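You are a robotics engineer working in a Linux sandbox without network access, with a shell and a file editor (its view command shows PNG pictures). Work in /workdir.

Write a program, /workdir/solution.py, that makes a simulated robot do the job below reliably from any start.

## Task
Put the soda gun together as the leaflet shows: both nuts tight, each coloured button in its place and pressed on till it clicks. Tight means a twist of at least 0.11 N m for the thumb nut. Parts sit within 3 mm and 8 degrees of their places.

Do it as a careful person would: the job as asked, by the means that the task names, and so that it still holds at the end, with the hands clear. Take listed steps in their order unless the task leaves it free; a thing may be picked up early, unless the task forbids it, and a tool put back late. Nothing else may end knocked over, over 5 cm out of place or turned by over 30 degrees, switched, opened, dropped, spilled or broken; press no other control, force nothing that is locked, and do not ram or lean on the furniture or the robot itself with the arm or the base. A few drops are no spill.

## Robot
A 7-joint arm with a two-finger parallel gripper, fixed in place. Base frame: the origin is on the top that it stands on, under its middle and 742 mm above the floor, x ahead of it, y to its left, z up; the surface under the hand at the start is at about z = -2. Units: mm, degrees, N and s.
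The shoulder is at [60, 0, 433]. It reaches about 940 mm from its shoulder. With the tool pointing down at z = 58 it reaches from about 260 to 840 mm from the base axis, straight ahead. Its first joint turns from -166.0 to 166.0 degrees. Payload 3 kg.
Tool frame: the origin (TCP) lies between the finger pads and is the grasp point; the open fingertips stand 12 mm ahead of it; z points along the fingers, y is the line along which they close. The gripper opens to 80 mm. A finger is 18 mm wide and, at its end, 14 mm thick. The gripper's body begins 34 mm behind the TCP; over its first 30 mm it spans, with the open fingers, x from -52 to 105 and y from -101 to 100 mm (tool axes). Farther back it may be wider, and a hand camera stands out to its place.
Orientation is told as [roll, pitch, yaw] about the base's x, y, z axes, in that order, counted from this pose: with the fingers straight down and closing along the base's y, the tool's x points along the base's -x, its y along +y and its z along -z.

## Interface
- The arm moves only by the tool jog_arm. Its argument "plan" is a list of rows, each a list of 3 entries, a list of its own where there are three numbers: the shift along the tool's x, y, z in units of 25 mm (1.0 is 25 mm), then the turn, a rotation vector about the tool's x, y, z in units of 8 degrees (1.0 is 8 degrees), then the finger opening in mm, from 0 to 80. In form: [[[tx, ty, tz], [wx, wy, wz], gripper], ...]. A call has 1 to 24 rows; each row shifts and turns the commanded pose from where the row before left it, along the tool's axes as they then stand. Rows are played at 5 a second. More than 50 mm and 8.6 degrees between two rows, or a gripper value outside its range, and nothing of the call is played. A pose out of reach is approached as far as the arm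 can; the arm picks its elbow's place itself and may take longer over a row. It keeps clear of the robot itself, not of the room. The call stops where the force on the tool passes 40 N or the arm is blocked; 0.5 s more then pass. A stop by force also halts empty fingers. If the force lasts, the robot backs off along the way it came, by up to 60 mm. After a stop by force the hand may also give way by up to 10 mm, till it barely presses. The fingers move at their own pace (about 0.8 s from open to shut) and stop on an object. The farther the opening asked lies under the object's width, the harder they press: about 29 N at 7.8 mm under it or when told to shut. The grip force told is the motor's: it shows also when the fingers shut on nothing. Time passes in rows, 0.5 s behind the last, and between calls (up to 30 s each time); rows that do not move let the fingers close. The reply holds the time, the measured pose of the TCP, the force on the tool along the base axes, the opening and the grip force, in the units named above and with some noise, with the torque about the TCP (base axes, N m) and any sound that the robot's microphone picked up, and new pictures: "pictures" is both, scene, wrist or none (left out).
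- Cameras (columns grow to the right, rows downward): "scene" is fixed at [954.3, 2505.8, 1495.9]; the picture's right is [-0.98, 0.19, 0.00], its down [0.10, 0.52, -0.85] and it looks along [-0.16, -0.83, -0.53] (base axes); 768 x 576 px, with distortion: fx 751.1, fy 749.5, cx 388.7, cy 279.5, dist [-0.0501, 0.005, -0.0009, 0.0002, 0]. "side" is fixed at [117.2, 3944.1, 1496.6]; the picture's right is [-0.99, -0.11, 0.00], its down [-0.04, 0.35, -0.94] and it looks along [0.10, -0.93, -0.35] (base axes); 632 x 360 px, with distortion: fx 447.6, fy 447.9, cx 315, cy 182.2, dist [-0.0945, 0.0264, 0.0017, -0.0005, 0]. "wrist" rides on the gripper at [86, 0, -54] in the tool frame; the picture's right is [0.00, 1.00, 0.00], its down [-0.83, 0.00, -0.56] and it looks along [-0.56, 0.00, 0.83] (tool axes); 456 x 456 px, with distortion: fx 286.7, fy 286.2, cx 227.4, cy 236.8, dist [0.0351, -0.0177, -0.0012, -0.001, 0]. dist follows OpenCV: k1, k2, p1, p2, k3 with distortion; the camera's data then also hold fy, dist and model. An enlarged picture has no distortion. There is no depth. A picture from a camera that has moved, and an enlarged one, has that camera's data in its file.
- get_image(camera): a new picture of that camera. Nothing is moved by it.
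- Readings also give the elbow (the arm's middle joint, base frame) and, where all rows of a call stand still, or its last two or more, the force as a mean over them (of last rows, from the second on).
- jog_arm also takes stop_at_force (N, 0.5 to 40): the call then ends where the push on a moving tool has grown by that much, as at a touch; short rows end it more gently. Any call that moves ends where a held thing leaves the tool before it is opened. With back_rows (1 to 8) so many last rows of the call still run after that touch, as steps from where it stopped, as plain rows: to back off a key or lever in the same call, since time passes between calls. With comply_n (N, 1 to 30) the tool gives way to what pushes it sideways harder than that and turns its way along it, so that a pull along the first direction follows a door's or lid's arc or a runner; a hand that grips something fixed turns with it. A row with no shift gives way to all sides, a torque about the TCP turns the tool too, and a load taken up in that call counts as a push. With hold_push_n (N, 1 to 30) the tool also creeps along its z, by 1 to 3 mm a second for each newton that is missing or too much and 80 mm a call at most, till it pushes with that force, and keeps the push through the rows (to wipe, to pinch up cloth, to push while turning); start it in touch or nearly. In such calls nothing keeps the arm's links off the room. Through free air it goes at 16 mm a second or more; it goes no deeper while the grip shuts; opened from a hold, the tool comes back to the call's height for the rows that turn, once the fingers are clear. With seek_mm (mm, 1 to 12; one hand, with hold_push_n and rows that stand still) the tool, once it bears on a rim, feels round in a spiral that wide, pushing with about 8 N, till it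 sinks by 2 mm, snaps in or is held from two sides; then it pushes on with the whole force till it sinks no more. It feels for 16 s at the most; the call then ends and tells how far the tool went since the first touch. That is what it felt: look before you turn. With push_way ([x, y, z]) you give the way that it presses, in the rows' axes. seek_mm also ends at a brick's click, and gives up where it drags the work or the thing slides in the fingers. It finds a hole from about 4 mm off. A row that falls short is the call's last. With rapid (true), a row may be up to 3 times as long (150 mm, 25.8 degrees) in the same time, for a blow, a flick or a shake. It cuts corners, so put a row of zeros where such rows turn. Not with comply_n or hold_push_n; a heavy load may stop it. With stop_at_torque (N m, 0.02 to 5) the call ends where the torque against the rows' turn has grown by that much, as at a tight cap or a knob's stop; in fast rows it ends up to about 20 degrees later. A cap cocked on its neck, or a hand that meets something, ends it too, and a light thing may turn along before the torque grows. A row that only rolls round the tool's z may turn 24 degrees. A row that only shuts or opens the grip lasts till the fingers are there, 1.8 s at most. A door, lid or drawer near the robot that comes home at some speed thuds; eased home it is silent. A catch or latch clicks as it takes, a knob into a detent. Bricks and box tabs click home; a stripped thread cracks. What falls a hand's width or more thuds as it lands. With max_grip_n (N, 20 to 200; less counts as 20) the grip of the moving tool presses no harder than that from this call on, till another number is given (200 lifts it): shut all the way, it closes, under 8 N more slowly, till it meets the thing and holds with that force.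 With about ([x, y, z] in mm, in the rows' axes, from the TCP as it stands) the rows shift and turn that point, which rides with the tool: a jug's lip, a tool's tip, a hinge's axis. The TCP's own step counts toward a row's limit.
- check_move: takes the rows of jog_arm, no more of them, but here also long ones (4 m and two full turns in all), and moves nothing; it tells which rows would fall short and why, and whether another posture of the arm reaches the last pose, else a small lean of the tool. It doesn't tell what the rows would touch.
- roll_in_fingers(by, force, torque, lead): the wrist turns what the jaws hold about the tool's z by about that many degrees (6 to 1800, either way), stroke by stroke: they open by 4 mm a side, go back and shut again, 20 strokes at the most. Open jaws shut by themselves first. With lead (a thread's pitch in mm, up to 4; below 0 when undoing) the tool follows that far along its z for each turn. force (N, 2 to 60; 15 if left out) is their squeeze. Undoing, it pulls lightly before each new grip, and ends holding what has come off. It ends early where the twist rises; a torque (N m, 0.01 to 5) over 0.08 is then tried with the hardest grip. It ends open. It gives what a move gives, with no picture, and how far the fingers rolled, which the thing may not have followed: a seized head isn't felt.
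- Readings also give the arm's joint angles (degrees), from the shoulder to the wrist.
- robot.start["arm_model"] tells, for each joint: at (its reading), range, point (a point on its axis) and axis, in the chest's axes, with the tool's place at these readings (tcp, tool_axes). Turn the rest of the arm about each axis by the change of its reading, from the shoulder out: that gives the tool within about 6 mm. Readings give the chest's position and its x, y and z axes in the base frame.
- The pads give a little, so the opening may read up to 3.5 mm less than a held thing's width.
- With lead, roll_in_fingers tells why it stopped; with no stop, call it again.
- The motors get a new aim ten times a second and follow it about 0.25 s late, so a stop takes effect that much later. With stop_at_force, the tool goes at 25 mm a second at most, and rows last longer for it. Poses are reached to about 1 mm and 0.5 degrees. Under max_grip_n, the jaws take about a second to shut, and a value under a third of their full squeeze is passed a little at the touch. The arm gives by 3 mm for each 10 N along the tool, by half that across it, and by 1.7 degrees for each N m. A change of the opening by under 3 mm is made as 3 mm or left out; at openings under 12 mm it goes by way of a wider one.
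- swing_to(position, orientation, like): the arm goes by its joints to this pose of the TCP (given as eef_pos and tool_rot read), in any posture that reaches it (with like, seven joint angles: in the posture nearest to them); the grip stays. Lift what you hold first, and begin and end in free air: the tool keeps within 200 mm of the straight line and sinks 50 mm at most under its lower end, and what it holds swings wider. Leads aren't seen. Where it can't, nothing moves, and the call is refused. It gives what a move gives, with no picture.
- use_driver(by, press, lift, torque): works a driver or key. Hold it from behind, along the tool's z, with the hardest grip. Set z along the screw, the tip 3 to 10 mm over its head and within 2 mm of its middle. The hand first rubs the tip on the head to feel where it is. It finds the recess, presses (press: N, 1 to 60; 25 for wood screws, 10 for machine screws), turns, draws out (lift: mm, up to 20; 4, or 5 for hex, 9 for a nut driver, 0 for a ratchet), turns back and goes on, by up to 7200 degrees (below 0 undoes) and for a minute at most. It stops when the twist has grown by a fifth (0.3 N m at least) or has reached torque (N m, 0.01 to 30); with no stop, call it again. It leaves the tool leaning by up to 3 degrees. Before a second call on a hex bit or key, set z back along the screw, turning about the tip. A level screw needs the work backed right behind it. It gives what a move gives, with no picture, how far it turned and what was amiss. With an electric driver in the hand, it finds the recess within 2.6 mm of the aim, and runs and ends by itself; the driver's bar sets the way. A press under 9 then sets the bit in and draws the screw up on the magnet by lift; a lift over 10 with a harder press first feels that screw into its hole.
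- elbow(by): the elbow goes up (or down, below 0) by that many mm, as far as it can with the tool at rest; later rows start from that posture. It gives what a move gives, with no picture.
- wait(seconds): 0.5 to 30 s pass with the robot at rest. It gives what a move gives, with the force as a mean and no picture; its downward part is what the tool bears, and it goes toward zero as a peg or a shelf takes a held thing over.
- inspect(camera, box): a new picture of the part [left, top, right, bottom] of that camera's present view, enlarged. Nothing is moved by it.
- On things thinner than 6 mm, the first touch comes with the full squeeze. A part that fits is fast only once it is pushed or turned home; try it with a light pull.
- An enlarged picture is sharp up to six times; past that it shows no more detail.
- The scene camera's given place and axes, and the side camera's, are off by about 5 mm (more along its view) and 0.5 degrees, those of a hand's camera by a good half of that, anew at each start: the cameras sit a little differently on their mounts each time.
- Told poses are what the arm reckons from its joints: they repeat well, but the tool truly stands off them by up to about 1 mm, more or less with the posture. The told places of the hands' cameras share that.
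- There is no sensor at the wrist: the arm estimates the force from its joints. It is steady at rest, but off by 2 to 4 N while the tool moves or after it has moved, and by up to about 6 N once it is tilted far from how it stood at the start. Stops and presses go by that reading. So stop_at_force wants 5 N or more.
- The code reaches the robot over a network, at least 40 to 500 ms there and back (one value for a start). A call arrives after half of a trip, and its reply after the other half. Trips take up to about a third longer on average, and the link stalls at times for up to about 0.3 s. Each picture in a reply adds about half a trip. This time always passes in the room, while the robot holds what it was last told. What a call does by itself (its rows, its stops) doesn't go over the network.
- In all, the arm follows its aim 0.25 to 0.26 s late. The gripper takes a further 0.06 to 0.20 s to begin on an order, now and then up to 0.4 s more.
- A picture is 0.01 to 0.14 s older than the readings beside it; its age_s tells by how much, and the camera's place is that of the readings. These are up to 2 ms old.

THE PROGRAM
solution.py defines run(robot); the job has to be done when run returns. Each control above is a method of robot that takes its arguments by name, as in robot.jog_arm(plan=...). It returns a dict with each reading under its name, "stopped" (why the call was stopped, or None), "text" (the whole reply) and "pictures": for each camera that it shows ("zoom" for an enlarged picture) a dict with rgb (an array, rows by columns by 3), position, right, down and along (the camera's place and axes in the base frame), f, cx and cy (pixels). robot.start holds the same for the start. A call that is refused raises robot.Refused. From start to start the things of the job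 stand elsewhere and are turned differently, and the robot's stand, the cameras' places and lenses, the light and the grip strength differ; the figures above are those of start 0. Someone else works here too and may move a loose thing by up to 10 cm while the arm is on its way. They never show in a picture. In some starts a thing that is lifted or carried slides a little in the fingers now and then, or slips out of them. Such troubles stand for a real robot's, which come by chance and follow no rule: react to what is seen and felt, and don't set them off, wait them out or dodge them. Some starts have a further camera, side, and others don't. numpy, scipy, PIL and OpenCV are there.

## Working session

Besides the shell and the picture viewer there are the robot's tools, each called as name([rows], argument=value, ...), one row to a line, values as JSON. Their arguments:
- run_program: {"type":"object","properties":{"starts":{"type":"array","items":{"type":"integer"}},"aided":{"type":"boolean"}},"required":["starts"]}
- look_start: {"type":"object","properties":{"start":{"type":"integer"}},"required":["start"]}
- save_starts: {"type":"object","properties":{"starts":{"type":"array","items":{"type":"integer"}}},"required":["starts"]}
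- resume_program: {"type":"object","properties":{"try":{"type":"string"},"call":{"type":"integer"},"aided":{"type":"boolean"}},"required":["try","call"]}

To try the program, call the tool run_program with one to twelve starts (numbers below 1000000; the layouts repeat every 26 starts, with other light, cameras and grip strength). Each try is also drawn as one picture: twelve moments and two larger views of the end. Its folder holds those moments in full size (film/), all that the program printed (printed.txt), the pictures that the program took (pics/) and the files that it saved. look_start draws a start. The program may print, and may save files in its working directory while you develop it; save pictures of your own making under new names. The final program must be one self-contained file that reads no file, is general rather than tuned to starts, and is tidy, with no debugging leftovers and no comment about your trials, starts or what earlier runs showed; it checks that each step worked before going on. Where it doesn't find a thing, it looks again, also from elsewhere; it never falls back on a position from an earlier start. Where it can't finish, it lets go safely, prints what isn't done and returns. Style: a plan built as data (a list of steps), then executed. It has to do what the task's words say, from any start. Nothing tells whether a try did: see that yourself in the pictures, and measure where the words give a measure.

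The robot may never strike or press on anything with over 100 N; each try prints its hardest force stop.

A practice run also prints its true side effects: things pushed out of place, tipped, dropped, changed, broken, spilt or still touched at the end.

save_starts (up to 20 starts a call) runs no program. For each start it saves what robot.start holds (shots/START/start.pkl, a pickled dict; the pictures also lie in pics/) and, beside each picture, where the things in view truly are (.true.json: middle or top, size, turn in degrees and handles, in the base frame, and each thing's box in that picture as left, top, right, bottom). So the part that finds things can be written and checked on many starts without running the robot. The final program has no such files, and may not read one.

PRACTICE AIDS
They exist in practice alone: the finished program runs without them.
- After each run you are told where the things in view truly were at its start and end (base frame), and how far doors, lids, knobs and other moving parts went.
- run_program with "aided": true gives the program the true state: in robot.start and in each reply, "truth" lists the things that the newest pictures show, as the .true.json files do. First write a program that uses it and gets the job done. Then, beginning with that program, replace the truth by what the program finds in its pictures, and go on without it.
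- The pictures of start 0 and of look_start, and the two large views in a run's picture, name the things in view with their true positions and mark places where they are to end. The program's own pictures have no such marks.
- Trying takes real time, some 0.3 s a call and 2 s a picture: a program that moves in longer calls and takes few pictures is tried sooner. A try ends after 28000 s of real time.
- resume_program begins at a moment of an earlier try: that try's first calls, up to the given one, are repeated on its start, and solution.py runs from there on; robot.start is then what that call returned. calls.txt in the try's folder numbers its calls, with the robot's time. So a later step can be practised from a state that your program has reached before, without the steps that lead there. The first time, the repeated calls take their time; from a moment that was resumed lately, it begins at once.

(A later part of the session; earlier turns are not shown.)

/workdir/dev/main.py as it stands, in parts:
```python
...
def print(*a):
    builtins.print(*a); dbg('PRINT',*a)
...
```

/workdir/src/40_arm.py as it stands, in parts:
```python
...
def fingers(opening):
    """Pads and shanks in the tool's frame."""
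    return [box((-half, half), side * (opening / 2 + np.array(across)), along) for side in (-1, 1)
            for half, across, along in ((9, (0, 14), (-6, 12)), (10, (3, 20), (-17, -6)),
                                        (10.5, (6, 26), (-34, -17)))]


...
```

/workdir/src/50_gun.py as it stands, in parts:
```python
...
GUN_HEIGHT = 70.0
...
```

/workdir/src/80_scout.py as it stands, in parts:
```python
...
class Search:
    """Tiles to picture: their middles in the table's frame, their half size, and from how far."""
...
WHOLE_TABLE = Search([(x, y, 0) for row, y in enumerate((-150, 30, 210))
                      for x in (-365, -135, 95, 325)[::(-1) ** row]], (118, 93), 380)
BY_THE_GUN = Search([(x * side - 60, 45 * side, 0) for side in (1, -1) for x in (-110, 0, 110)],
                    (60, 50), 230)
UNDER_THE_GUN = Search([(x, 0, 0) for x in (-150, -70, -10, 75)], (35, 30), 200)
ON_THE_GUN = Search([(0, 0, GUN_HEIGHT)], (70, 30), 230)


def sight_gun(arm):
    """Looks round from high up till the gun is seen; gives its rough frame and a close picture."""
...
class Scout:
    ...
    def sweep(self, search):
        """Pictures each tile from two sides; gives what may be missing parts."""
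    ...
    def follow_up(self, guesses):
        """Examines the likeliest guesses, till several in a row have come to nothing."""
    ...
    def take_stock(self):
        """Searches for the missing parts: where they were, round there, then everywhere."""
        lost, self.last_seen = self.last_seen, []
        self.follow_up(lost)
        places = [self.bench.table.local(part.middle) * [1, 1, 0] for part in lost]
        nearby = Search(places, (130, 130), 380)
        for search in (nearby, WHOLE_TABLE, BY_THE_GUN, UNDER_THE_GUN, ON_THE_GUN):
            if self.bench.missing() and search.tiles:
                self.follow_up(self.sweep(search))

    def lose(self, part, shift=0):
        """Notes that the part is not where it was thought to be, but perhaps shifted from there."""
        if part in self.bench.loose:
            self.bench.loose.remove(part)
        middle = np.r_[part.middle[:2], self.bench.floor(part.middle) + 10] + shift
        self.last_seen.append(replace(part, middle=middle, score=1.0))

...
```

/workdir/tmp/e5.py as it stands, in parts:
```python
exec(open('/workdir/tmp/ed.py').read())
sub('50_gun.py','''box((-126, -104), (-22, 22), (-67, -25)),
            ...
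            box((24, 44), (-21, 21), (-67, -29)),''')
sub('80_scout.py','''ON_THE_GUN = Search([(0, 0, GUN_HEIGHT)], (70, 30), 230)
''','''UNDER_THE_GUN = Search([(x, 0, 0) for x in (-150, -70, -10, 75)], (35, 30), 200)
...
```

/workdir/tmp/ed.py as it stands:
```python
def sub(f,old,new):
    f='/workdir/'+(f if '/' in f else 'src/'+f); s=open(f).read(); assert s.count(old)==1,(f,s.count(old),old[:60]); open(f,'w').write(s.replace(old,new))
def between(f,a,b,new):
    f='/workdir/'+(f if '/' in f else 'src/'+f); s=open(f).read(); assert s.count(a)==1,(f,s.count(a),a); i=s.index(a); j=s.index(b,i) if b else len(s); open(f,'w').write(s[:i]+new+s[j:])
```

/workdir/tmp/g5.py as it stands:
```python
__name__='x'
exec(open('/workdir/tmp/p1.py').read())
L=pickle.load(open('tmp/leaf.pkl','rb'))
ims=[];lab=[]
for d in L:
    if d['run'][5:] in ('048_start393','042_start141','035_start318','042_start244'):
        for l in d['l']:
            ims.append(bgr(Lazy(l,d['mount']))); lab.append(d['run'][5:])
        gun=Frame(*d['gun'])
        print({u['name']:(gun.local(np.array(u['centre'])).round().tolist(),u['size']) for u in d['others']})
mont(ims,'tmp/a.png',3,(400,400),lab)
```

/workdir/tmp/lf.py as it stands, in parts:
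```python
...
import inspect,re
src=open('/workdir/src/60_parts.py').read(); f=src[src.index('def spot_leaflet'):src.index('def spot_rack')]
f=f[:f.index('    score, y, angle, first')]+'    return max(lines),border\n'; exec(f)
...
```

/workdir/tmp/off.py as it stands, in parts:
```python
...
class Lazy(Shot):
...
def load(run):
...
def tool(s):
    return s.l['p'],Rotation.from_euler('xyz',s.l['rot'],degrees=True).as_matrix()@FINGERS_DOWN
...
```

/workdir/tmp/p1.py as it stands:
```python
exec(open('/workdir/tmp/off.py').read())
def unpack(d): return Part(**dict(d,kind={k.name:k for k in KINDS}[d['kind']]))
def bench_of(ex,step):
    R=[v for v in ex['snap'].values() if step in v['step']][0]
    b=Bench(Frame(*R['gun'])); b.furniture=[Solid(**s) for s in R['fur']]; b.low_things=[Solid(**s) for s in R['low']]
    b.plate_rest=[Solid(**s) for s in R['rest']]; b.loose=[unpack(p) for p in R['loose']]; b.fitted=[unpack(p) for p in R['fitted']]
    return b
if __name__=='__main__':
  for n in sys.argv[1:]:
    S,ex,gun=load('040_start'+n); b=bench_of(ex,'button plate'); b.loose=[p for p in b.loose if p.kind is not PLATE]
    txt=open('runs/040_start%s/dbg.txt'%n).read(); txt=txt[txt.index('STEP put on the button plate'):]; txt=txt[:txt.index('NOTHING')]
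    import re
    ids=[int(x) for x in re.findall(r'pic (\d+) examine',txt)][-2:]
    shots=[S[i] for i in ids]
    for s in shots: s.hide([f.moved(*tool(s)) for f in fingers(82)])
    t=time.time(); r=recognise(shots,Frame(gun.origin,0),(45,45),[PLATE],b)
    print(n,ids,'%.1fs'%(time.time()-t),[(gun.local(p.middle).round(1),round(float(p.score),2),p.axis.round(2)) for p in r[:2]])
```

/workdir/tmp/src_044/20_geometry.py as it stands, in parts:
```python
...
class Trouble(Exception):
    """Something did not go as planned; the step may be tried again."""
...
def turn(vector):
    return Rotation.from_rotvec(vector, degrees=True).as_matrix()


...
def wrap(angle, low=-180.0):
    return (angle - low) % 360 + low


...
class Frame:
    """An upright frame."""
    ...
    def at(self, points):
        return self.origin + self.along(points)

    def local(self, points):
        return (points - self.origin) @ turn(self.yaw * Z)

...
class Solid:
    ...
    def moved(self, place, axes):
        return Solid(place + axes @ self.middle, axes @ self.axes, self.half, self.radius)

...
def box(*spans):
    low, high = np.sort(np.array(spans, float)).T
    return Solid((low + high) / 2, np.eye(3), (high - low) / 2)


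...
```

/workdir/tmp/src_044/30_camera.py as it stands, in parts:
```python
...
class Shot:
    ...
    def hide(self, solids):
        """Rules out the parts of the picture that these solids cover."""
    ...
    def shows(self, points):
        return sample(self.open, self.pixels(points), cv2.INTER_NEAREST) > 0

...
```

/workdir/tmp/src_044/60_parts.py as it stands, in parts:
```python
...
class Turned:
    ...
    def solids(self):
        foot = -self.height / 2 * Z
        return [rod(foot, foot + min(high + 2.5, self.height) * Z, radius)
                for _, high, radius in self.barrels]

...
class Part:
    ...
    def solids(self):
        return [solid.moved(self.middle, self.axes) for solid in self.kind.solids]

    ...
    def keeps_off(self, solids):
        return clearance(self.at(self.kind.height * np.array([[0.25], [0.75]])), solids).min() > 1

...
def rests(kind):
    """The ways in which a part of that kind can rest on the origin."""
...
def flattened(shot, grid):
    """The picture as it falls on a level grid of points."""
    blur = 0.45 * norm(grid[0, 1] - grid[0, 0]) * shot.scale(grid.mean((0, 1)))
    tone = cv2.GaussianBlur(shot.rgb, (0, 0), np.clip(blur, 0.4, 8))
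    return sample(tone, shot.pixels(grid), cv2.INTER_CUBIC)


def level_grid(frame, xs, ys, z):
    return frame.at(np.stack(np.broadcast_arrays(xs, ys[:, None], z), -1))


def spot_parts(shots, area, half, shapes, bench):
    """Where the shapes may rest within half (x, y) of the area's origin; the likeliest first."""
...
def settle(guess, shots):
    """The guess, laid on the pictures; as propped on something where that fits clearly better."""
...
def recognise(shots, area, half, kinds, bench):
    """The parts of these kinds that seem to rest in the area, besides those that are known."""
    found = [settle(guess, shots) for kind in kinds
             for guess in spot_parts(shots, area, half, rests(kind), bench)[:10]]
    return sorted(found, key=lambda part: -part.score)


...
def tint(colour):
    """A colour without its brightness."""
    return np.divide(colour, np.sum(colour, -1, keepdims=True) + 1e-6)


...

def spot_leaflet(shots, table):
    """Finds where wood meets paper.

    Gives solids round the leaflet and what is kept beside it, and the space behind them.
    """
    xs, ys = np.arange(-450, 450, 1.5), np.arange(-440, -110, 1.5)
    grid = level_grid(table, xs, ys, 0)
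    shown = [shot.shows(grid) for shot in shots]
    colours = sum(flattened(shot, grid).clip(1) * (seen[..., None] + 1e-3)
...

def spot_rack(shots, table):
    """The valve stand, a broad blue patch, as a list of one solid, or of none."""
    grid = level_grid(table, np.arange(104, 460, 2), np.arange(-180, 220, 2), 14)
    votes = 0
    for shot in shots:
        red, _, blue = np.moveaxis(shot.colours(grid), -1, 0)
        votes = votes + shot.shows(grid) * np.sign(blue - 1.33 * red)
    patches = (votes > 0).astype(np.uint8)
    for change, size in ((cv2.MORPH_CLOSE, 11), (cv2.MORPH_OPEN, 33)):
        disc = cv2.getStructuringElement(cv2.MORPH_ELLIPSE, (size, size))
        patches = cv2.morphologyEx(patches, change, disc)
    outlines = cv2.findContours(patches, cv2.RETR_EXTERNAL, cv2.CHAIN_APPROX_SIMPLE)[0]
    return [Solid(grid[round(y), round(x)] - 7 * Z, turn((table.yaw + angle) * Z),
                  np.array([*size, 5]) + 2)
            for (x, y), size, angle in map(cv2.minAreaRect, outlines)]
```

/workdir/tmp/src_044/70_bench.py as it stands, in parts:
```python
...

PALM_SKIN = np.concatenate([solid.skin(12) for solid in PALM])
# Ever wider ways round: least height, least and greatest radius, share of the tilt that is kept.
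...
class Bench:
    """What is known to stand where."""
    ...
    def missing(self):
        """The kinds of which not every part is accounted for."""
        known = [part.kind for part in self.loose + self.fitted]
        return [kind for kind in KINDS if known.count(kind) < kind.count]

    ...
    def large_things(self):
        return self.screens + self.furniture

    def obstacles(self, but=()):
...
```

View /workdir/tmp/a.png

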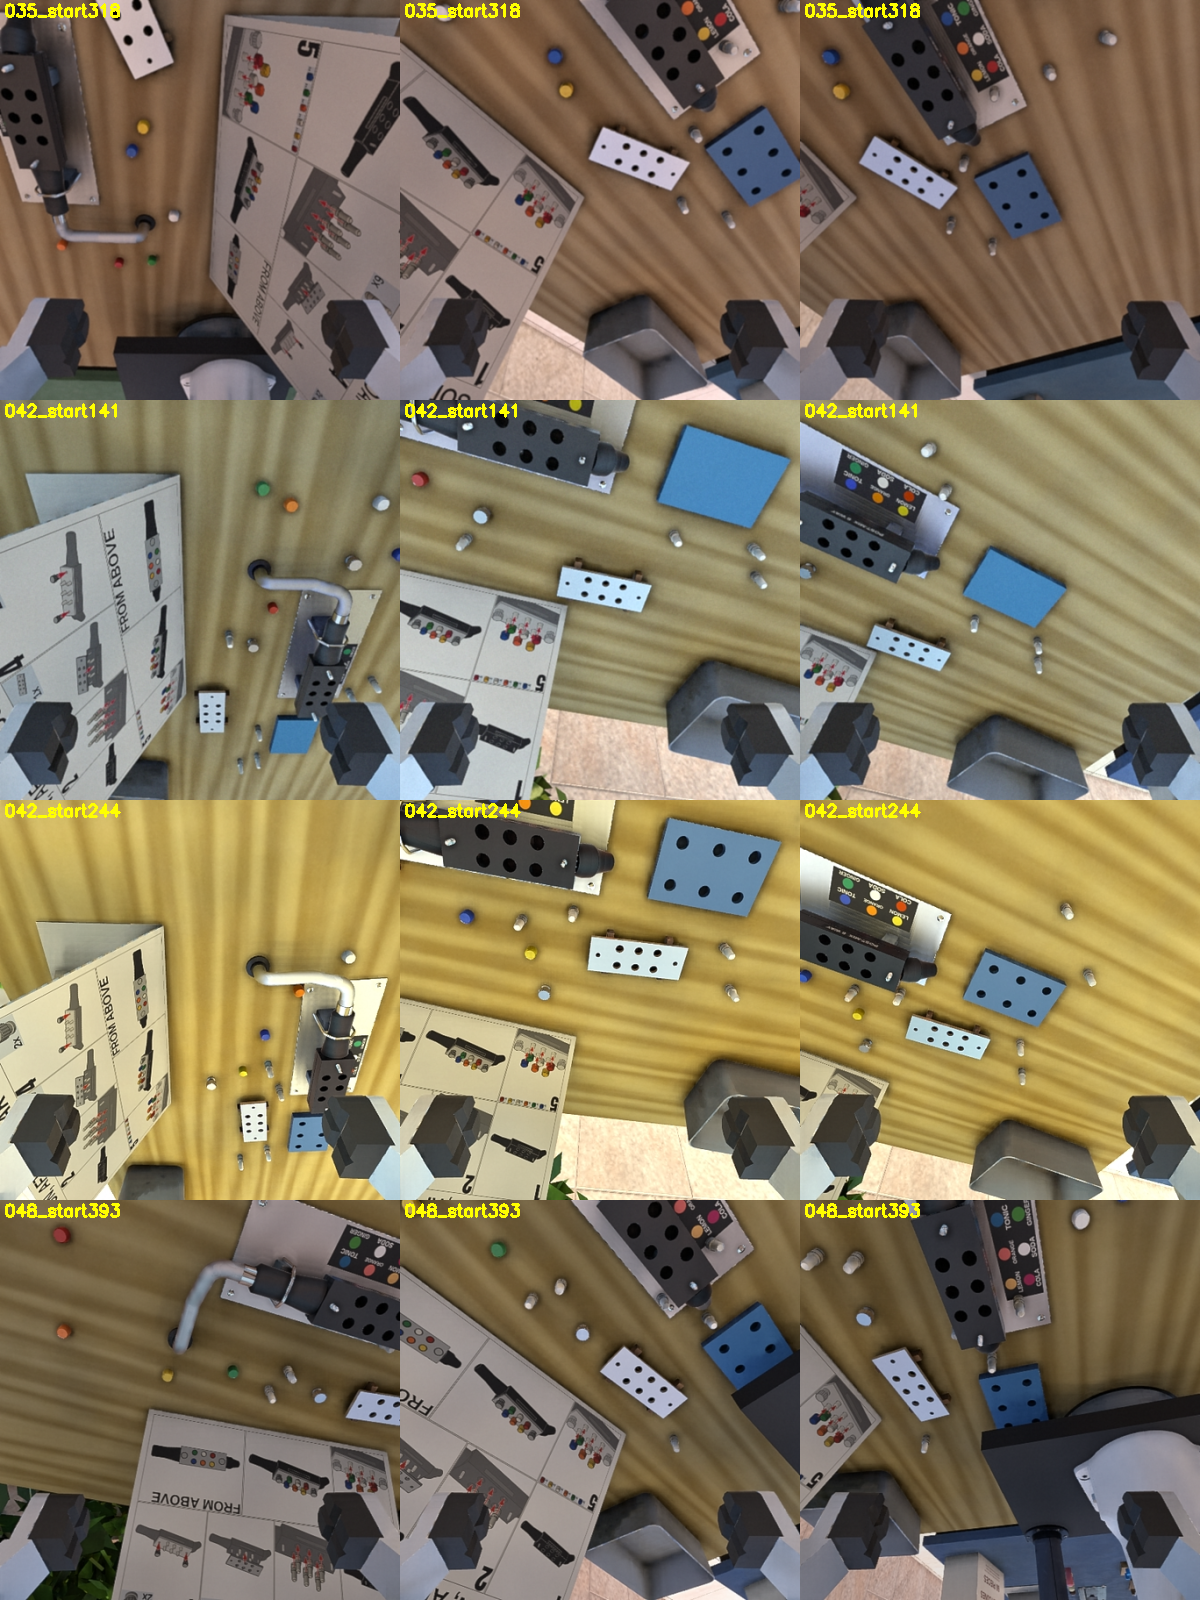

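```bash
cd /workdir && cat > tmp/g6.py <<'E'
__name__='x'
exec(open('/workdir/tmp/p1.py').read())
L=pickle.load(open('tmp/leaf.pkl','rb'))
def hue_borders(shots, grid):
    total, seen = 0, 1e-3
    for shot in shots:
        hues, shown = tint(flattened(shot, grid).clip(1)), shot.shows(grid)
        shown = shown[4:] & shown[:-4]
        total, seen = total + shown*np.tanh(norm(hues[4:] - hues[:-4], axis=2) / 0.06), seen + shown
    return np.pad(total / seen, ((2, 2), (0, 0)))
def spot(shots, table):
    xs, ys = np.arange(-450, 450, 1.5), np.arange(-440, -110, 1.5)
    border = hue_borders(shots, level_grid(table, xs, ys, 0))
    lines = []
    for angle in np.arange(-25, 25, 0.25):
        slope = np.round(xs * np.tan(np.radians(angle)) / 1.5).astype(int)
        rows = np.arange(len(ys))[:, None] + slope
        total = np.cumsum(border[rows.clip(0, len(ys) - 1), np.arange(len(xs))] - 0.35, 1)
        for count in range(240, 330, 3):
            runs = total[:, count:] - total[:, :-count]
            row, first = np.unravel_index(runs.argmax(), runs.shape)
            lines.append((runs.max(), ys[row], angle, xs[first], xs[first + count]))
    score, y, angle, first, last = max(lines)
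    foot = Frame(table.at([0, y, 0]), table.yaw + angle)
    ends=np.array([first,last])/np.cos(np.radians(angle)); fine=[]; q=[]
    for end,inward in zip(ends,(1,-1)):
        along=end+inward*np.arange(-12,75,1.0)
        grid=foot.at(along[:,None,None]*X+np.arange(4,50)[:,None]*(turn(18*X)@Z))
        prof=hue_borders(shots,grid).mean(1)
        fine.append(along[prof.argmax()]); q.append(prof.max())
    return foot,ends,np.array(fine),score,q
tubs={}
for d in L:
    gun=Frame(*d['gun']); b=Bench(gun); shots=[Lazy(l,d['mount']) for l in d['l']]
    for s in shots: s.hide([f.moved(*tool(s)) for f in fingers(82)]); s.hide(b.screens)
    foot,ends,fine,score,q=spot(shots,b.table); t=d['t']; c=foot.local(np.array(t['centre'])); true=c[0]+np.array([-.5,.5])*t['size'][0]
    print(d['run'][5:],int(d['run'].split('start')[1])%26,'score %.0f'%score,((ends-true)*[-1,1]).round(),((fine-true)*[-1,1]).round(),np.array(q),'front %.0f'%(-c[1]-t['size'][1]/2),flush=True)
    for u in d['others']:
        if u['name'] not in('leaflet','plate rest','valve stand'): tubs[int(d['run'].split('start')[1])%26,u['name']]=(gun.local(np.array(u['centre'])).round().tolist(),u['size'],round(wrap(u['yaw']-gun.yaw)))
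for k in sorted(tubs): print(k,tubs[k])
E
python3 tmp/g6.py > tmp/o1.txt; sort -k2,2n tmp/o1.txt | cut -c5-
```

```text
'soaking tub') ([479.0, -386.0, -28.0], [274.0, 168.0, 86.0], 173)
 'soaking tub') ([481.0, -384.0, -27.0], [254.0, 172.0, 88.0], 173)
 'soaking tub') ([480.0, -386.0, -23.0], [282.0, 176.0, 93.0], 173)
 'soaking tub') ([482.0, -385.0, -26.0], [264.0, 162.0, 89.0], 173)
'soaking tub') ([479.0, -386.0, -22.0], [263.0, 178.0, 94.0], 173)
 'soaking tub') ([477.0, -388.0, -25.0], [245.0, 161.0, 90.0], 173)
 'soaking tub') ([480.0, -384.0, -27.0], [268.0, 169.0, 86.0], 173)
'soaking tub') ([481.0, -384.0, -28.0], [268.0, 177.0, 85.0], 173)
'soaking tub') ([480.0, -387.0, -26.0], [266.0, 167.0, 88.0], 172)
start312 0 score 186 [4. 2.] [ 1. -1.] [0.96 0.75] front -3
start364 0 score 150 [4. 2.] [ 1. -0.] [0.83 0.51] front -3
start209 1 score 165 [4. 1.] [-0. -0.] [0.61 0.88] front -4
start209 1 score 161 [8. 2.] [ 1. -0.] [0.61 0.85] front -4
start391 1 score 176 [6. 4.] [-0.  2.] [0.8  0.88] front -3
start158 2 score 158 [4. 3.] [0. 1.] [0.94 0.89] front -2
start158 2 score 156 [5. 2.] [0. 1.] [0.94 0.88] front -2
start366 2 score 125 [5. 2.] [1. 1.] [0.78 0.7 ] front -2
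start237 3 score 172 [4. 6.] [ 2. -1.] [0.9  0.59] front -2
start315 3 score 162 [4. 5.] [ 2. -2.] [0.89 0.6 ] front -1
start315 3 score 163 [4. 5.] [ 2. -2.] [0.88 0.6 ] front -1
start237 3 score 171 [4. 6.] [ 2. -1.] [0.91 0.59] front -2
start315 3 score 162 [4. 6.] [ 2. -2.] [0.89 0.6 ] front -1
start315 3 score 163 [4. 5.] [ 2. -2.] [0.88 0.6 ] front -1
start237 3 score 169 [3. 7.] [ 1. -0.] [0.9  0.59] front -2
start393 3 score 186 [24.  4.] [ 4. -2.] [0.97 0.72] front -3
start212 4 score 173 [2. 3.] [ 2. -1.] [0.83 0.71] front -0
start212 4 score 175 [2. 4.] [ 3. -1.] [0.79 0.71] front -0
start342 4 score 178 [3. 2.] [ 3. -2.] [0.86 0.72] front -1
start342 4 score 179 [3. 2.] [ 2. -1.] [0.83 0.72] front -3
start342 4 score 178 [5. 4.] [ 3. -2.] [0.85 0.7 ] front -1
start368 4 score 184 [4. 5.] [ 3. -2.] [0.91 0.77] front -1
start368 4 score 184 [7. 3.] [ 4. -2.] [0.9  0.76] front -1
start394 4 score 169 [2. 7.] [1. 1.] [0.84 0.7 ] front -3
start213 5 score 114 [3. 1.] [ 2. -1.] [0.71 0.66] front -4
start213 5 score 113 [3. 1.] [ 2. -1.] [0.72 0.67] front -2
start239 5 score 150 [2. 3.] [1. 1.] [0.88 0.84] front -3
start213 5 score 113 [3. 1.] [ 2. -1.] [0.72 0.67] front -4
start213 5 score 114 [3. 1.] [ 2. -1.] [0.72 0.66] front -4
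start213 5 score 112 [3. 2.] [ 3. -0.] [0.7  0.66] front -4
start213 5 score 112 [4. 1.] [3. 1.] [0.71 0.66] front -4
start525 5 score 131 [3. 2.] [ 2. -0.] [0.81 0.73] front -1
start525 5 score 135 [3. 2.] [ 2. -0.] [0.81 0.76] front -1
start395 5 score 157 [3. 6.] [2. 2.] [0.9  0.83] front -2
start214 6 score 176 [14.  4.] [-6.  1.] [0.33 0.71] front 1
start318 6 score 179 [20.  3.] [-1.  1.] [0.36 0.78] front -1
start189 7 score 128 [6. 0.] [ 3. -2.] [0.75 0.74] front -1
start345 7 score 141 [7. 4.] [1. 1.] [0.78 0.79] front -3
start189 7 score 129 [6. 0.] [ 2. -1.] [0.74 0.75] front -1
start371 7 score 132 [5. 1.] [2. 0.] [0.74 0.74] front -2
start216 8 score 160 [5. 2.] [1. 0.] [0.88 0.83] front -2
start346 8 score 142 [6. 1.] [ 2. -1.] [0.8  0.74] front -3
start217 9 score 157 [4. 3.] [ 2. -0.] [0.9  0.78] front -4
start217 9 score 157 [ 3. -1.] [ 2. -1.] [0.9  0.77] front -3
start321 9 score 107 [2. 0.] [ 1. -1.] [0.71 0.51] front -3
start217 9 score 157 [4. 3.] [ 2. -0.] [0.9  0.77] front -4
start217 9 score 154 [3. 4.] [1. 1.] [0.91 0.76] front -3
start217 9 score 157 [4. 3.] [2. 0.] [0.91 0.78] front -4
start244 10 score 161 [ 2. 13.] [ 7. -1.] [0.51 0.73] front -0
start244 10 score 161 [ 2. 13.] [ 5. -1.] [0.49 0.73] front -1
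start374 10 score 130 [1. 0.] [6. 0.] [0.52 0.52] front -1
start141 11 score 168 [ 3. 19.] [ 7. -1.] [0.63 0.64] front -1
start141 11 score 169 [ 3. 23.] [ 6. -2.] [0.61 0.64] front -1
start375 11 score 166 [ 2. 20.] [6. 1.] [0.62 0.67] front -2
start220 12 score 156 [4. 2.] [1. 0.] [0.69 0.87] front -2
start220 12 score 156 [2. 5.] [1. 1.] [0.72 0.86] front -3
start324 12 score 109 [3. 3.] [1. 1.] [0.58 0.74] front -1
start220 12 score 156 [4. 3.] [1. 1.] [0.71 0.86] front -2
start402 12 score 169 [5. 2.] [ 1. -1.] [0.8  0.92] front -2
start195 13 score 150 [12. -0.] [-5. -0.] [0.4  0.63] front -1
start325 13 score 157 [16.  0.] [-1. -1.] [0.46 0.59] front 1
start325 13 score 157 [15.  1.] [-2. -0.] [0.46 0.66] front 1
start325 13 score 156 [13.  2.] [-4.  0.] [0.45 0.65] front 1
start325 13 score 157 [15.  1.] [-3. -0.] [0.46 0.7 ] front 1
start377 13 score 148 [6. 1.] [-6. -1.] [0.4  0.52] front 1
start222 14 score 155 [7. 7.] [-0. -1.] [0.66 0.59] front -2
start222 14 score 155 [7. 7.] [-0.  0.] [0.67 0.58] front -2
start326 14 score 156 [5. 9.] [-1. -0.] [0.67 0.61] front 0
start222 14 score 156 [6. 8.] [-0. -0.] [0.68 0.59] front -2
start404 14 score 179 [11.  7.] [ 2. -3.] [0.77 0.75] front -1
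start327 15 score 178 [5. 4.] [ 1. -0.] [0.96 0.94] front -2
start353 15 score 151 [3. 0.] [0. 0.] [0.85 0.82] front -1
start431 15 score 143 [4. 0.] [ 5. -2.] [0.8  0.76] front 1
start431 15 score 136 [ 5. -1.] [ 4. -3.] [0.79 0.76] front 1
start405 15 score 168 [7. 2.] [ 2. -1.] [0.89 0.89] front -2
start328 16 score 148 [-1. 15.] [ 3. -1.] [0.46 0.59] front -3
start328 16 score 146 [ 2. 17.] [ 4. -1.] [0.45 0.59] front -3
start354 16 score 177 [ 1. 13.] [ 6. -3.] [0.46 0.71] front -2
start328 16 score 147 [ 1. 18.] [ 3. -1.] [0.42 0.59] front -3
start406 16 score 54 [-14.   6.] [-4.  4.] [0.31 0.55] front -5
start329 17 score 172 [3. 3.] [-0. -1.] [0.94 0.77] front -0
start433 17 score 153 [2. 4.] [-1.  1.] [0.83 0.62] front -3
start433 17 score 154 [1. 5.] [-2.  1.] [0.84 0.63] front -3
start433 17 score 153 [3. 3.] [-2.  1.] [0.85 0.62] front -3
start381 17 score 176 [7. 4.] [1. 0.] [0.95 0.79] front -3
start200 18 score 156 [6. 2.] [1. 1.] [0.86 0.89] front -1
start200 18 score 155 [6. 2.] [1. 2.] [0.86 0.89] front -1
start330 18 score 151 [5. 2.] [0. 0.] [0.81 0.9 ] front -1
start434 18 score 104 [ 4. -1.] [-0.  1.] [0.6  0.62] front 1
start434 18 score 104 [ 4. -1.] [0. 1.] [0.59 0.61] front 2
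start408 18 score 145 [3. 5.] [-1.  3.] [0.78 0.84] front -3
start227 19 score 168 [6. 1.] [1. 0.] [0.71 0.91] front -3
start331 19 score 174 [6. 1.] [ 2. -2.] [0.72 0.93] front -1
start435 19 score 118 [6. 2.] [ 3. -1.] [0.53 0.73] front -1
start435 19 score 115 [6. 2.] [ 2. -1.] [0.51 0.72] front -1
start435 19 score 117 [7. 0.] [ 3. -2.] [0.5  0.73] front -1
start409 19 score 136 [5. 2.] [ 2. -1.] [0.62 0.8 ] front -1
start332 20 score 99 [7. 1.] [ 3. -2.] [0.5  0.53] front -2
start332 20 score 97 [ 5. -1.] [ 3. -2.] [0.52 0.54] front -1
start436 20 score 145 [5. 3.] [-0. -1.] [0.47 0.71] front -1
start436 20 score 146 [5. 3.] [1. 0.] [0.48 0.72] front -3
start384 20 score 139 [3. 5.] [-1.  2.] [0.48 0.75] front -2
start333 21 score 166 [3. 8.] [ 1. -0.] [0.62 0.73] front -2
start359 21 score 113 [5. 2.] [ 3. -2.] [0.53 0.53] front -1
start437 21 score 172 [2. 9.] [-1.  0.] [0.75 0.71] front -2
start437 21 score 171 [1. 5.] [ 1. -2.] [0.77 0.71] front -1
start411 21 score 162 [5. 6.] [ 2. -2.] [0.66 0.69] front -2
start230 22 score 159 [5. 4.] [-0.  3.] [0.87 0.88] front -3
start334 22 score 167 [14. -1.] [ 5. -2.] [0.87 0.87] front -3
start386 22 score 148 [8. 0.] [ 3. -1.] [0.8 0.8] front -2
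start335 23 score 175 [4. 6.] [1. 1.] [0.95 0.89] front -1
start413 23 score 172 [5. 5.] [0. 0.] [0.94 0.86] front -2
start336 24 score 121 [2. 6.] [1. 2.] [0.78 0.62] front -5
start388 24 score 163 [4. 8.] [2. 0.] [0.91 0.77] front -2
start337 25 score 145 [4. 1.] [-0. -0.] [0.68 0.86] front -1
start337 25 score 144 [ 5. -0.] [-1.  1.] [0.68 0.85] front -1
start389 25 score 117 [ 5. -0.] [ 1. -1.] [0.59 0.71] front -1
```

```bash
cd /workdir && sed -i "s/('048_start393','042_start141','035_start318','042_start244')/('048_start406','035_start332','040_start434')/" tmp/g5.py && python3 tmp/g5.py >/dev/null
```

```text
(no output)
```

View /workdir/tmp/a.png

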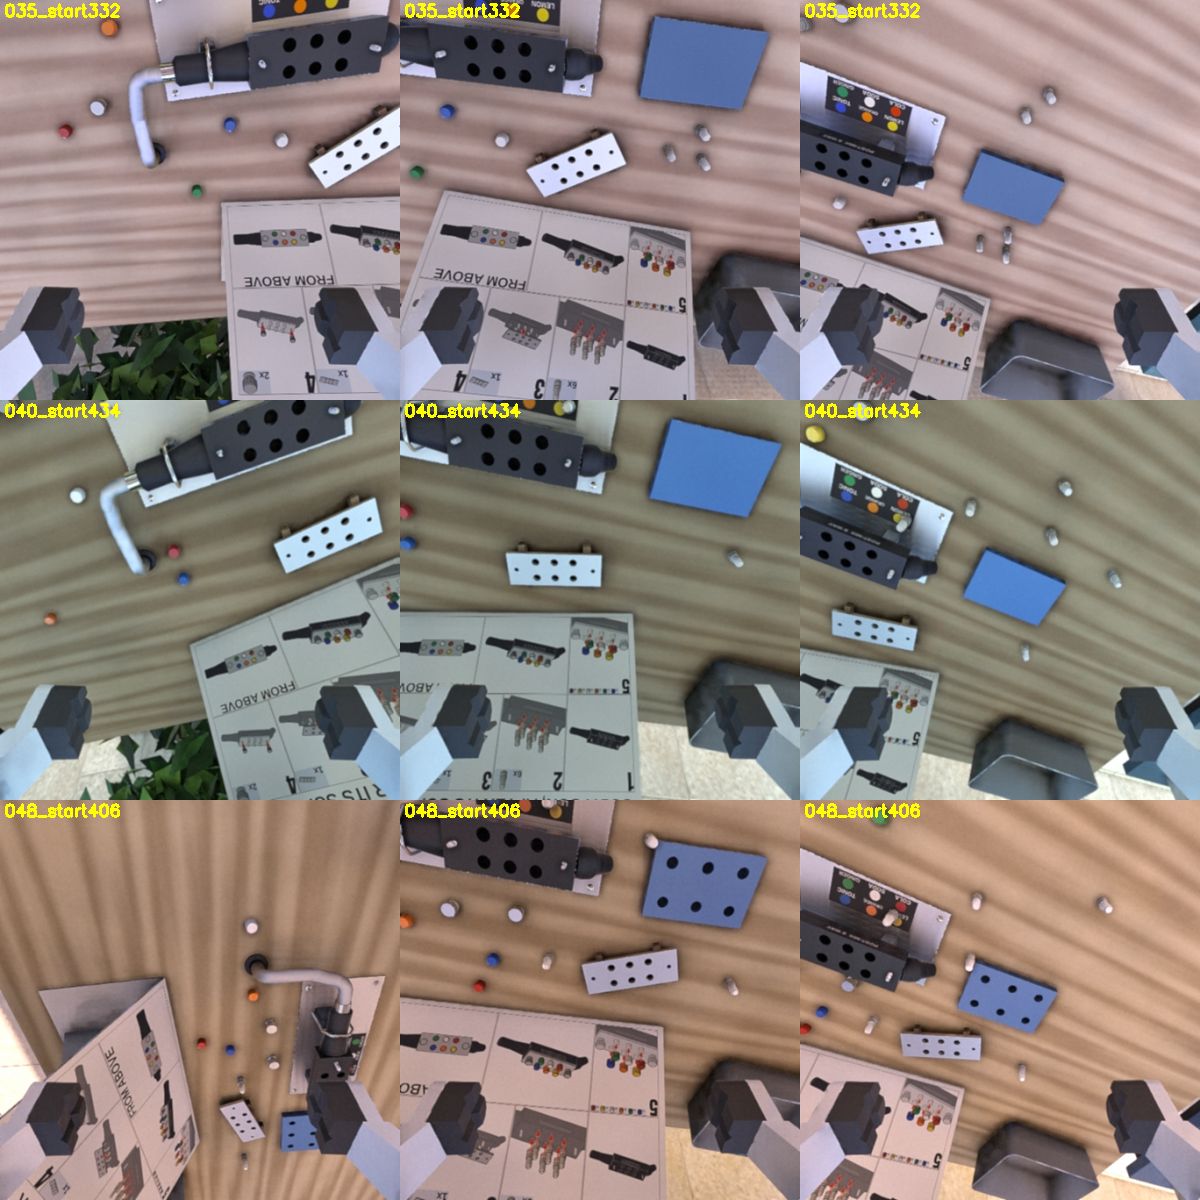

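```bash
cd /workdir && cat > tmp/g6.py <<'E'
__name__='x'
exec(open('/workdir/tmp/p1.py').read())
L=list({d['run'].split('start')[1]:d for d in pickle.load(open('tmp/leaf.pkl','rb'))}.values())
K,TH=map(float,sys.argv[1:3])
def borders(shots, grid):
    total, seen = 0, 1e-3
    for shot in shots:
        colours = sliding_window_view(flattened(shot, grid).clip(1), 5, 0)
        shown = sliding_window_view(shot.shows(grid), 5, 0).all(-1)
        steps = (norm(tint(colours[..., 0]) - tint(colours[..., -1]), axis=2) / 0.06
                 + K*np.ptp(np.log(colours.sum(2)), axis=-1))
        total, seen = total + shown*np.tanh(steps), seen + shown
    return np.pad(total / seen, ((2, 2), (0, 0)))
def spot(shots, table):
    xs, ys = np.arange(-450, 450, 1.5), np.arange(-440, -110, 1.5)
    border = borders(shots, level_grid(table, xs, ys, 0))
    lines = []
    for angle in np.arange(-25, 25, 0.25):
        slope = np.round(xs * np.tan(np.radians(angle)) / 1.5).astype(int)
        rows = np.arange(len(ys))[:, None] + slope
        total = np.cumsum(border[rows.clip(0, len(ys) - 1), np.arange(len(xs))] - TH, 1)
        for count in range(240, 330, 3):
            runs = total[:, count:] - total[:, :-count]
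            row, first = np.unravel_index(runs.argmax(), runs.shape)
            lines.append((runs.max(), ys[row], angle, xs[first], xs[first + count]))
    score, y, angle, first, last = max(lines)
    rival=max(l for l in lines if abs(l[1]-y)>20)[0]
    foot = Frame(table.at([0, y, 0]), table.yaw + angle)
    ends=np.array([first,last])/np.cos(np.radians(angle)); fine=[]; q=[]
    for end,inward in zip(ends,(1,-1)):
        along=end+inward*np.arange(-25,75,1.0)
        grid=foot.at(along[:,None,None]*X+np.arange(4,50)[:,None]*(turn(18*X)@Z))
        prof=borders(shots,grid).mean(1)
        fine.append(along[prof.argmax()]); q.append(prof.max())
    return foot,ends,np.array(fine),score,rival,q
A=[]
for d in L:
    gun=Frame(*d['gun']); b=Bench(gun); shots=[Lazy(l,d['mount']) for l in d['l']]
    for s in shots: s.hide([f.moved(*tool(s)) for f in fingers(82)]); s.hide(b.screens)
    foot,ends,fine,score,rival,q=spot(shots,b.table); t=d['t']; c=foot.local(np.array(t['centre'])); true=c[0]+np.array([-.5,.5])*t['size'][0]
    A.append(np.r_[int(d['run'].split('start')[1]),score,rival,(ends-true)*[-1,1],(fine-true)*[-1,1],-c[1]-t['size'][1]/2])
A=np.array(A); print(K,TH,len(A)); print(np.percentile(A,[0,3,10,50,90,97,100],axis=0).round()); print(A[(abs(A[:,5:]).max(1)>6)|(A[:,1]<90)].round())
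E
(python3 tmp/g6.py 0.5 0.45 > tmp/o1.txt &  python3 tmp/g6.py 1.0 0.5 > tmp/o2.txt; wait); cat tmp/o1.txt tmp/o2.txt
```

```text
0.5 0.45 73
[[141.  54. -19.   1.  -3.  -6.  -3.  -5.]
 [190. 105. -15.   1.  -1.  -5.  -3.  -4.]
 [213. 116. -11.   2.   0.  -1.  -2.  -3.]
 [342. 140.   4.   4.   2.   1.  -0.  -2.]
 [413. 156.  21.   8.   6.   3.   1.  -1.]
 [436. 160.  30.  14.  13.   5.   2.   1.]
 [525. 161.  37.  19.  20.   6.   3.   2.]]
[[214. 157.  18.  11.   3.  -6.   1.   1.]
 [354. 156.  13.   1.  13.   6.  -3.  -2.]
 [377. 134.   6.   6.   1.  -6.  -1.   1.]
 [406.  54. -14.   2.   3.   5.   3.  -2.]]
1.0 0.5 73
[[141.  61. -13.   1.  -3.  -6.  -3.  -5.]
 [190. 111. -11.   1.  -1.  -3.  -3.  -4.]
 [213. 116.  -8.   2.   0.  -1.  -2.  -3.]
 [342. 134.  11.   5.   3.   1.  -0.  -2.]
 [413. 146.  27.  10.   6.   3.   1.  -1.]
 [436. 148.  31.  15.  11.   5.   2.   0.]
 [525. 149.  33.  19.  19.   6.   3.   1.]]
[[214. 147.  29.  11.   3.  -6.   1.   1.]
 [406.  61.  -9.   1.   4.   6.   3.  -2.]]
```

```bash
cd /workdir && cp -r src tmp/src_048 && cat tmp/ed.py && cat > tmp/e6.py <<'E'
exec(open('/workdir/tmp/ed.py').read())
sub('60_parts.py','''    found = [settle(guess, shots) for kind in kinds
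             for guess in spot_parts(shots, area, half, rests(kind), bench)[:10]]
''','''    count = 9 + half[0] * half[1] // 400
    found = [settle(guess, shots) for kind in kinds
             for guess in spot_parts(shots, area, half, rests(kind), bench)[:count]]
''')
between('60_parts.py','def spot_leaflet(shots, table):','def spot_rack','''def borders(shots, grid):
    """How clearly, from 0 to 1, tint or brightness change from row to row of a grid of points."""
    total, views = 0, 1e-3
    for shot in shots:
        colours = sliding_window_view(flattened(shot, grid).clip(1), 5, 0)
        shown = sliding_window_view(shot.shows(grid), 5, 0).all(-1)
        steps = (norm(tint(colours[..., 0]) - tint(colours[..., -1]), axis=2) / 0.06
                 + np.ptp(np.log(colours.sum(2)), axis=-1))
        total, views = total + shown * np.tanh(steps), views + shown
    return np.pad(total / views, ((2, 2), (0, 0)))


def leaflet_foot(shots, table):
    """The line where wood meets paper: a frame with its x along it, and roughly its two ends."""
    xs, ys = np.arange(-450, 450, 1.5), np.arange(-440, -110, 1.5)
    border, lines = borders(shots, level_grid(table, xs, ys, 0)), []
    for angle in np.arange(-25, 25, 0.25):
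        slope = np.round(xs * np.tan(np.radians(angle)) / 1.5).astype(int)
        rows = np.arange(len(ys))[:, None] + slope
        total = np.cumsum(border[rows.clip(0, len(ys) - 1), np.arange(len(xs))] - 0.45, 1)
        for count in range(240, 330, 3):
            runs = total[:, count:] - total[:, :-count]
            row, first = np.unravel_index(runs.argmax(), runs.shape)
            lines.append((runs.max(), ys[row], angle, xs[first], xs[first + count]))
    score, y, angle, *ends = max(lines)
    if score < 0:
        raise Trouble("the leaflet was not found")
    return Frame(table.at([0, y, 0]), table.yaw + angle), ends / np.cos(np.radians(angle))


def spot_leaflet(shots, table):
    """Solids round the leaflet, and the space behind it."""
    (foot, rough_ends), lean, ends = leaflet_foot(shots, table), turn(18 * X), []
    for end, inward in zip(rough_ends, (1, -1)):
        xs = end + inward * np.arange(-25, 75)
        grid = foot.at(xs[:, None, None] * X + np.arange(4, 50)[:, None] * lean[:, 2])
        ends.append(xs[borders(shots, grid).mean(1).argmax()] - 8 * inward)
    sheet = box(ends, (-200, 0), (-20, 320)).moved(np.zeros(3), lean)
    return (foot.solids([sheet, box(ends, (-230, -100), (0, 305))]),
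            foot.solids([box((-2e3, 2e3), (-2e3, -130), (-2e3, 2e3))]))


''')
sub('80_scout.py','''ON_THE_GUN = Search([(0, 0, GUN_HEIGHT)], (70, 30), 230)
''','''ON_THE_GUN = Search([(0, 0, GUN_HEIGHT)], (70, 30), 230)
BY_THE_LEAFLET = Search([(x, -280, 0) for x in (-365, -135, 95, 325)], (118, 55), 380)
SEARCHES = [WHOLE_TABLE, BY_THE_GUN, UNDER_THE_GUN, ON_THE_GUN, BY_THE_LEAFLET]
''')
between('80_scout.py','        lost, self.last_seen = self.last_seen, []','    def lose(','''        self.follow_up(self.last_seen)
        found = [solid for part in self.bench.loose for solid in part.solids]
        lost = [part for part in self.last_seen if part.keeps_off(found)]
        places = [self.bench.table.local(part.middle) * [1, 1, 0] for part in lost]
        for search in [Search(places, (130, 130), 380), *SEARCHES]:
            if self.bench.missing() and search.tiles:
                self.follow_up(self.sweep(search))
        self.last_seen = [part for part in lost if part.kind in self.bench.missing()]

''')
sub('70_bench.py','''PALM_SKIN = ''','''TUB_CORNER = box((325, 700), (-520, -275), (0, 110))  # of the table, kept for the soaking tub
PALM_SKIN = ''')
sub('70_bench.py','''        return self.screens + self.furniture
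''','''        return self.screens + self.furniture + self.table.solids([TUB_CORNER])
''')
E
python3 tmp/e6.py && awk 'length>100' src/*.py; cat > tmp/g7.py <<'E'
__name__='x'
exec(open('/workdir/tmp/p1.py').read())
L=list({d['run'].split('start')[1]:d for d in pickle.load(open('tmp/leaf.pkl','rb'))}.values())
A=[];F={}
for d in L:
    gun=Frame(*d['gun']); b=Bench(gun); shots=[Lazy(l,d['mount']) for l in d['l']]
    for s in shots: s.hide([f.moved(*tool(s)) for f in fingers(82)]); s.hide(b.screens)
    fur,un=spot_leaflet(shots,b.table); f=fur[1]; t=d['t']; e=(np.array(t['centre'])-f.middle)@f.axes
    F[d['run'][5:]]=([s.__dict__ for s in fur],[s.__dict__ for s in un])
    A.append([int(d['run'].split('start')[1]),f.half[0]+e[0]-t['size'][0]/2,f.half[0]-e[0]-t['size'][0]/2,165-e[1]-t['size'][1]/2])
print(np.percentile(A,[0,3,10,50,90,97,100],axis=0).round()); pickle.dump(F,open('tmp/fur.pkl','wb'))
E
python3 tmp/g7.py
```

```text
def sub(f,old,new):
    f='/workdir/'+(f if '/' in f else 'src/'+f); s=open(f).read(); assert s.count(old)==1,(f,s.count(old),old[:60]); open(f,'w').write(s.replace(old,new))
def between(f,a,b,new):
    f='/workdir/'+(f if '/' in f else 'src/'+f); s=open(f).read(); assert s.count(a)==1,(f,s.count(a),a); i=s.index(a); j=s.index(b,i) if b else len(s); open(f,'w').write(s[:i]+new+s[j:])
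[[141.   2.   5.  -5.]
 [190.   5.   5.  -4.]
 [213.   7.   6.  -3.]
 [342.   9.   8.  -2.]
 [413.  11.   9.  -1.]
 [436.  13.  10.   0.]
 [525.  14.  11.   1.]]
```

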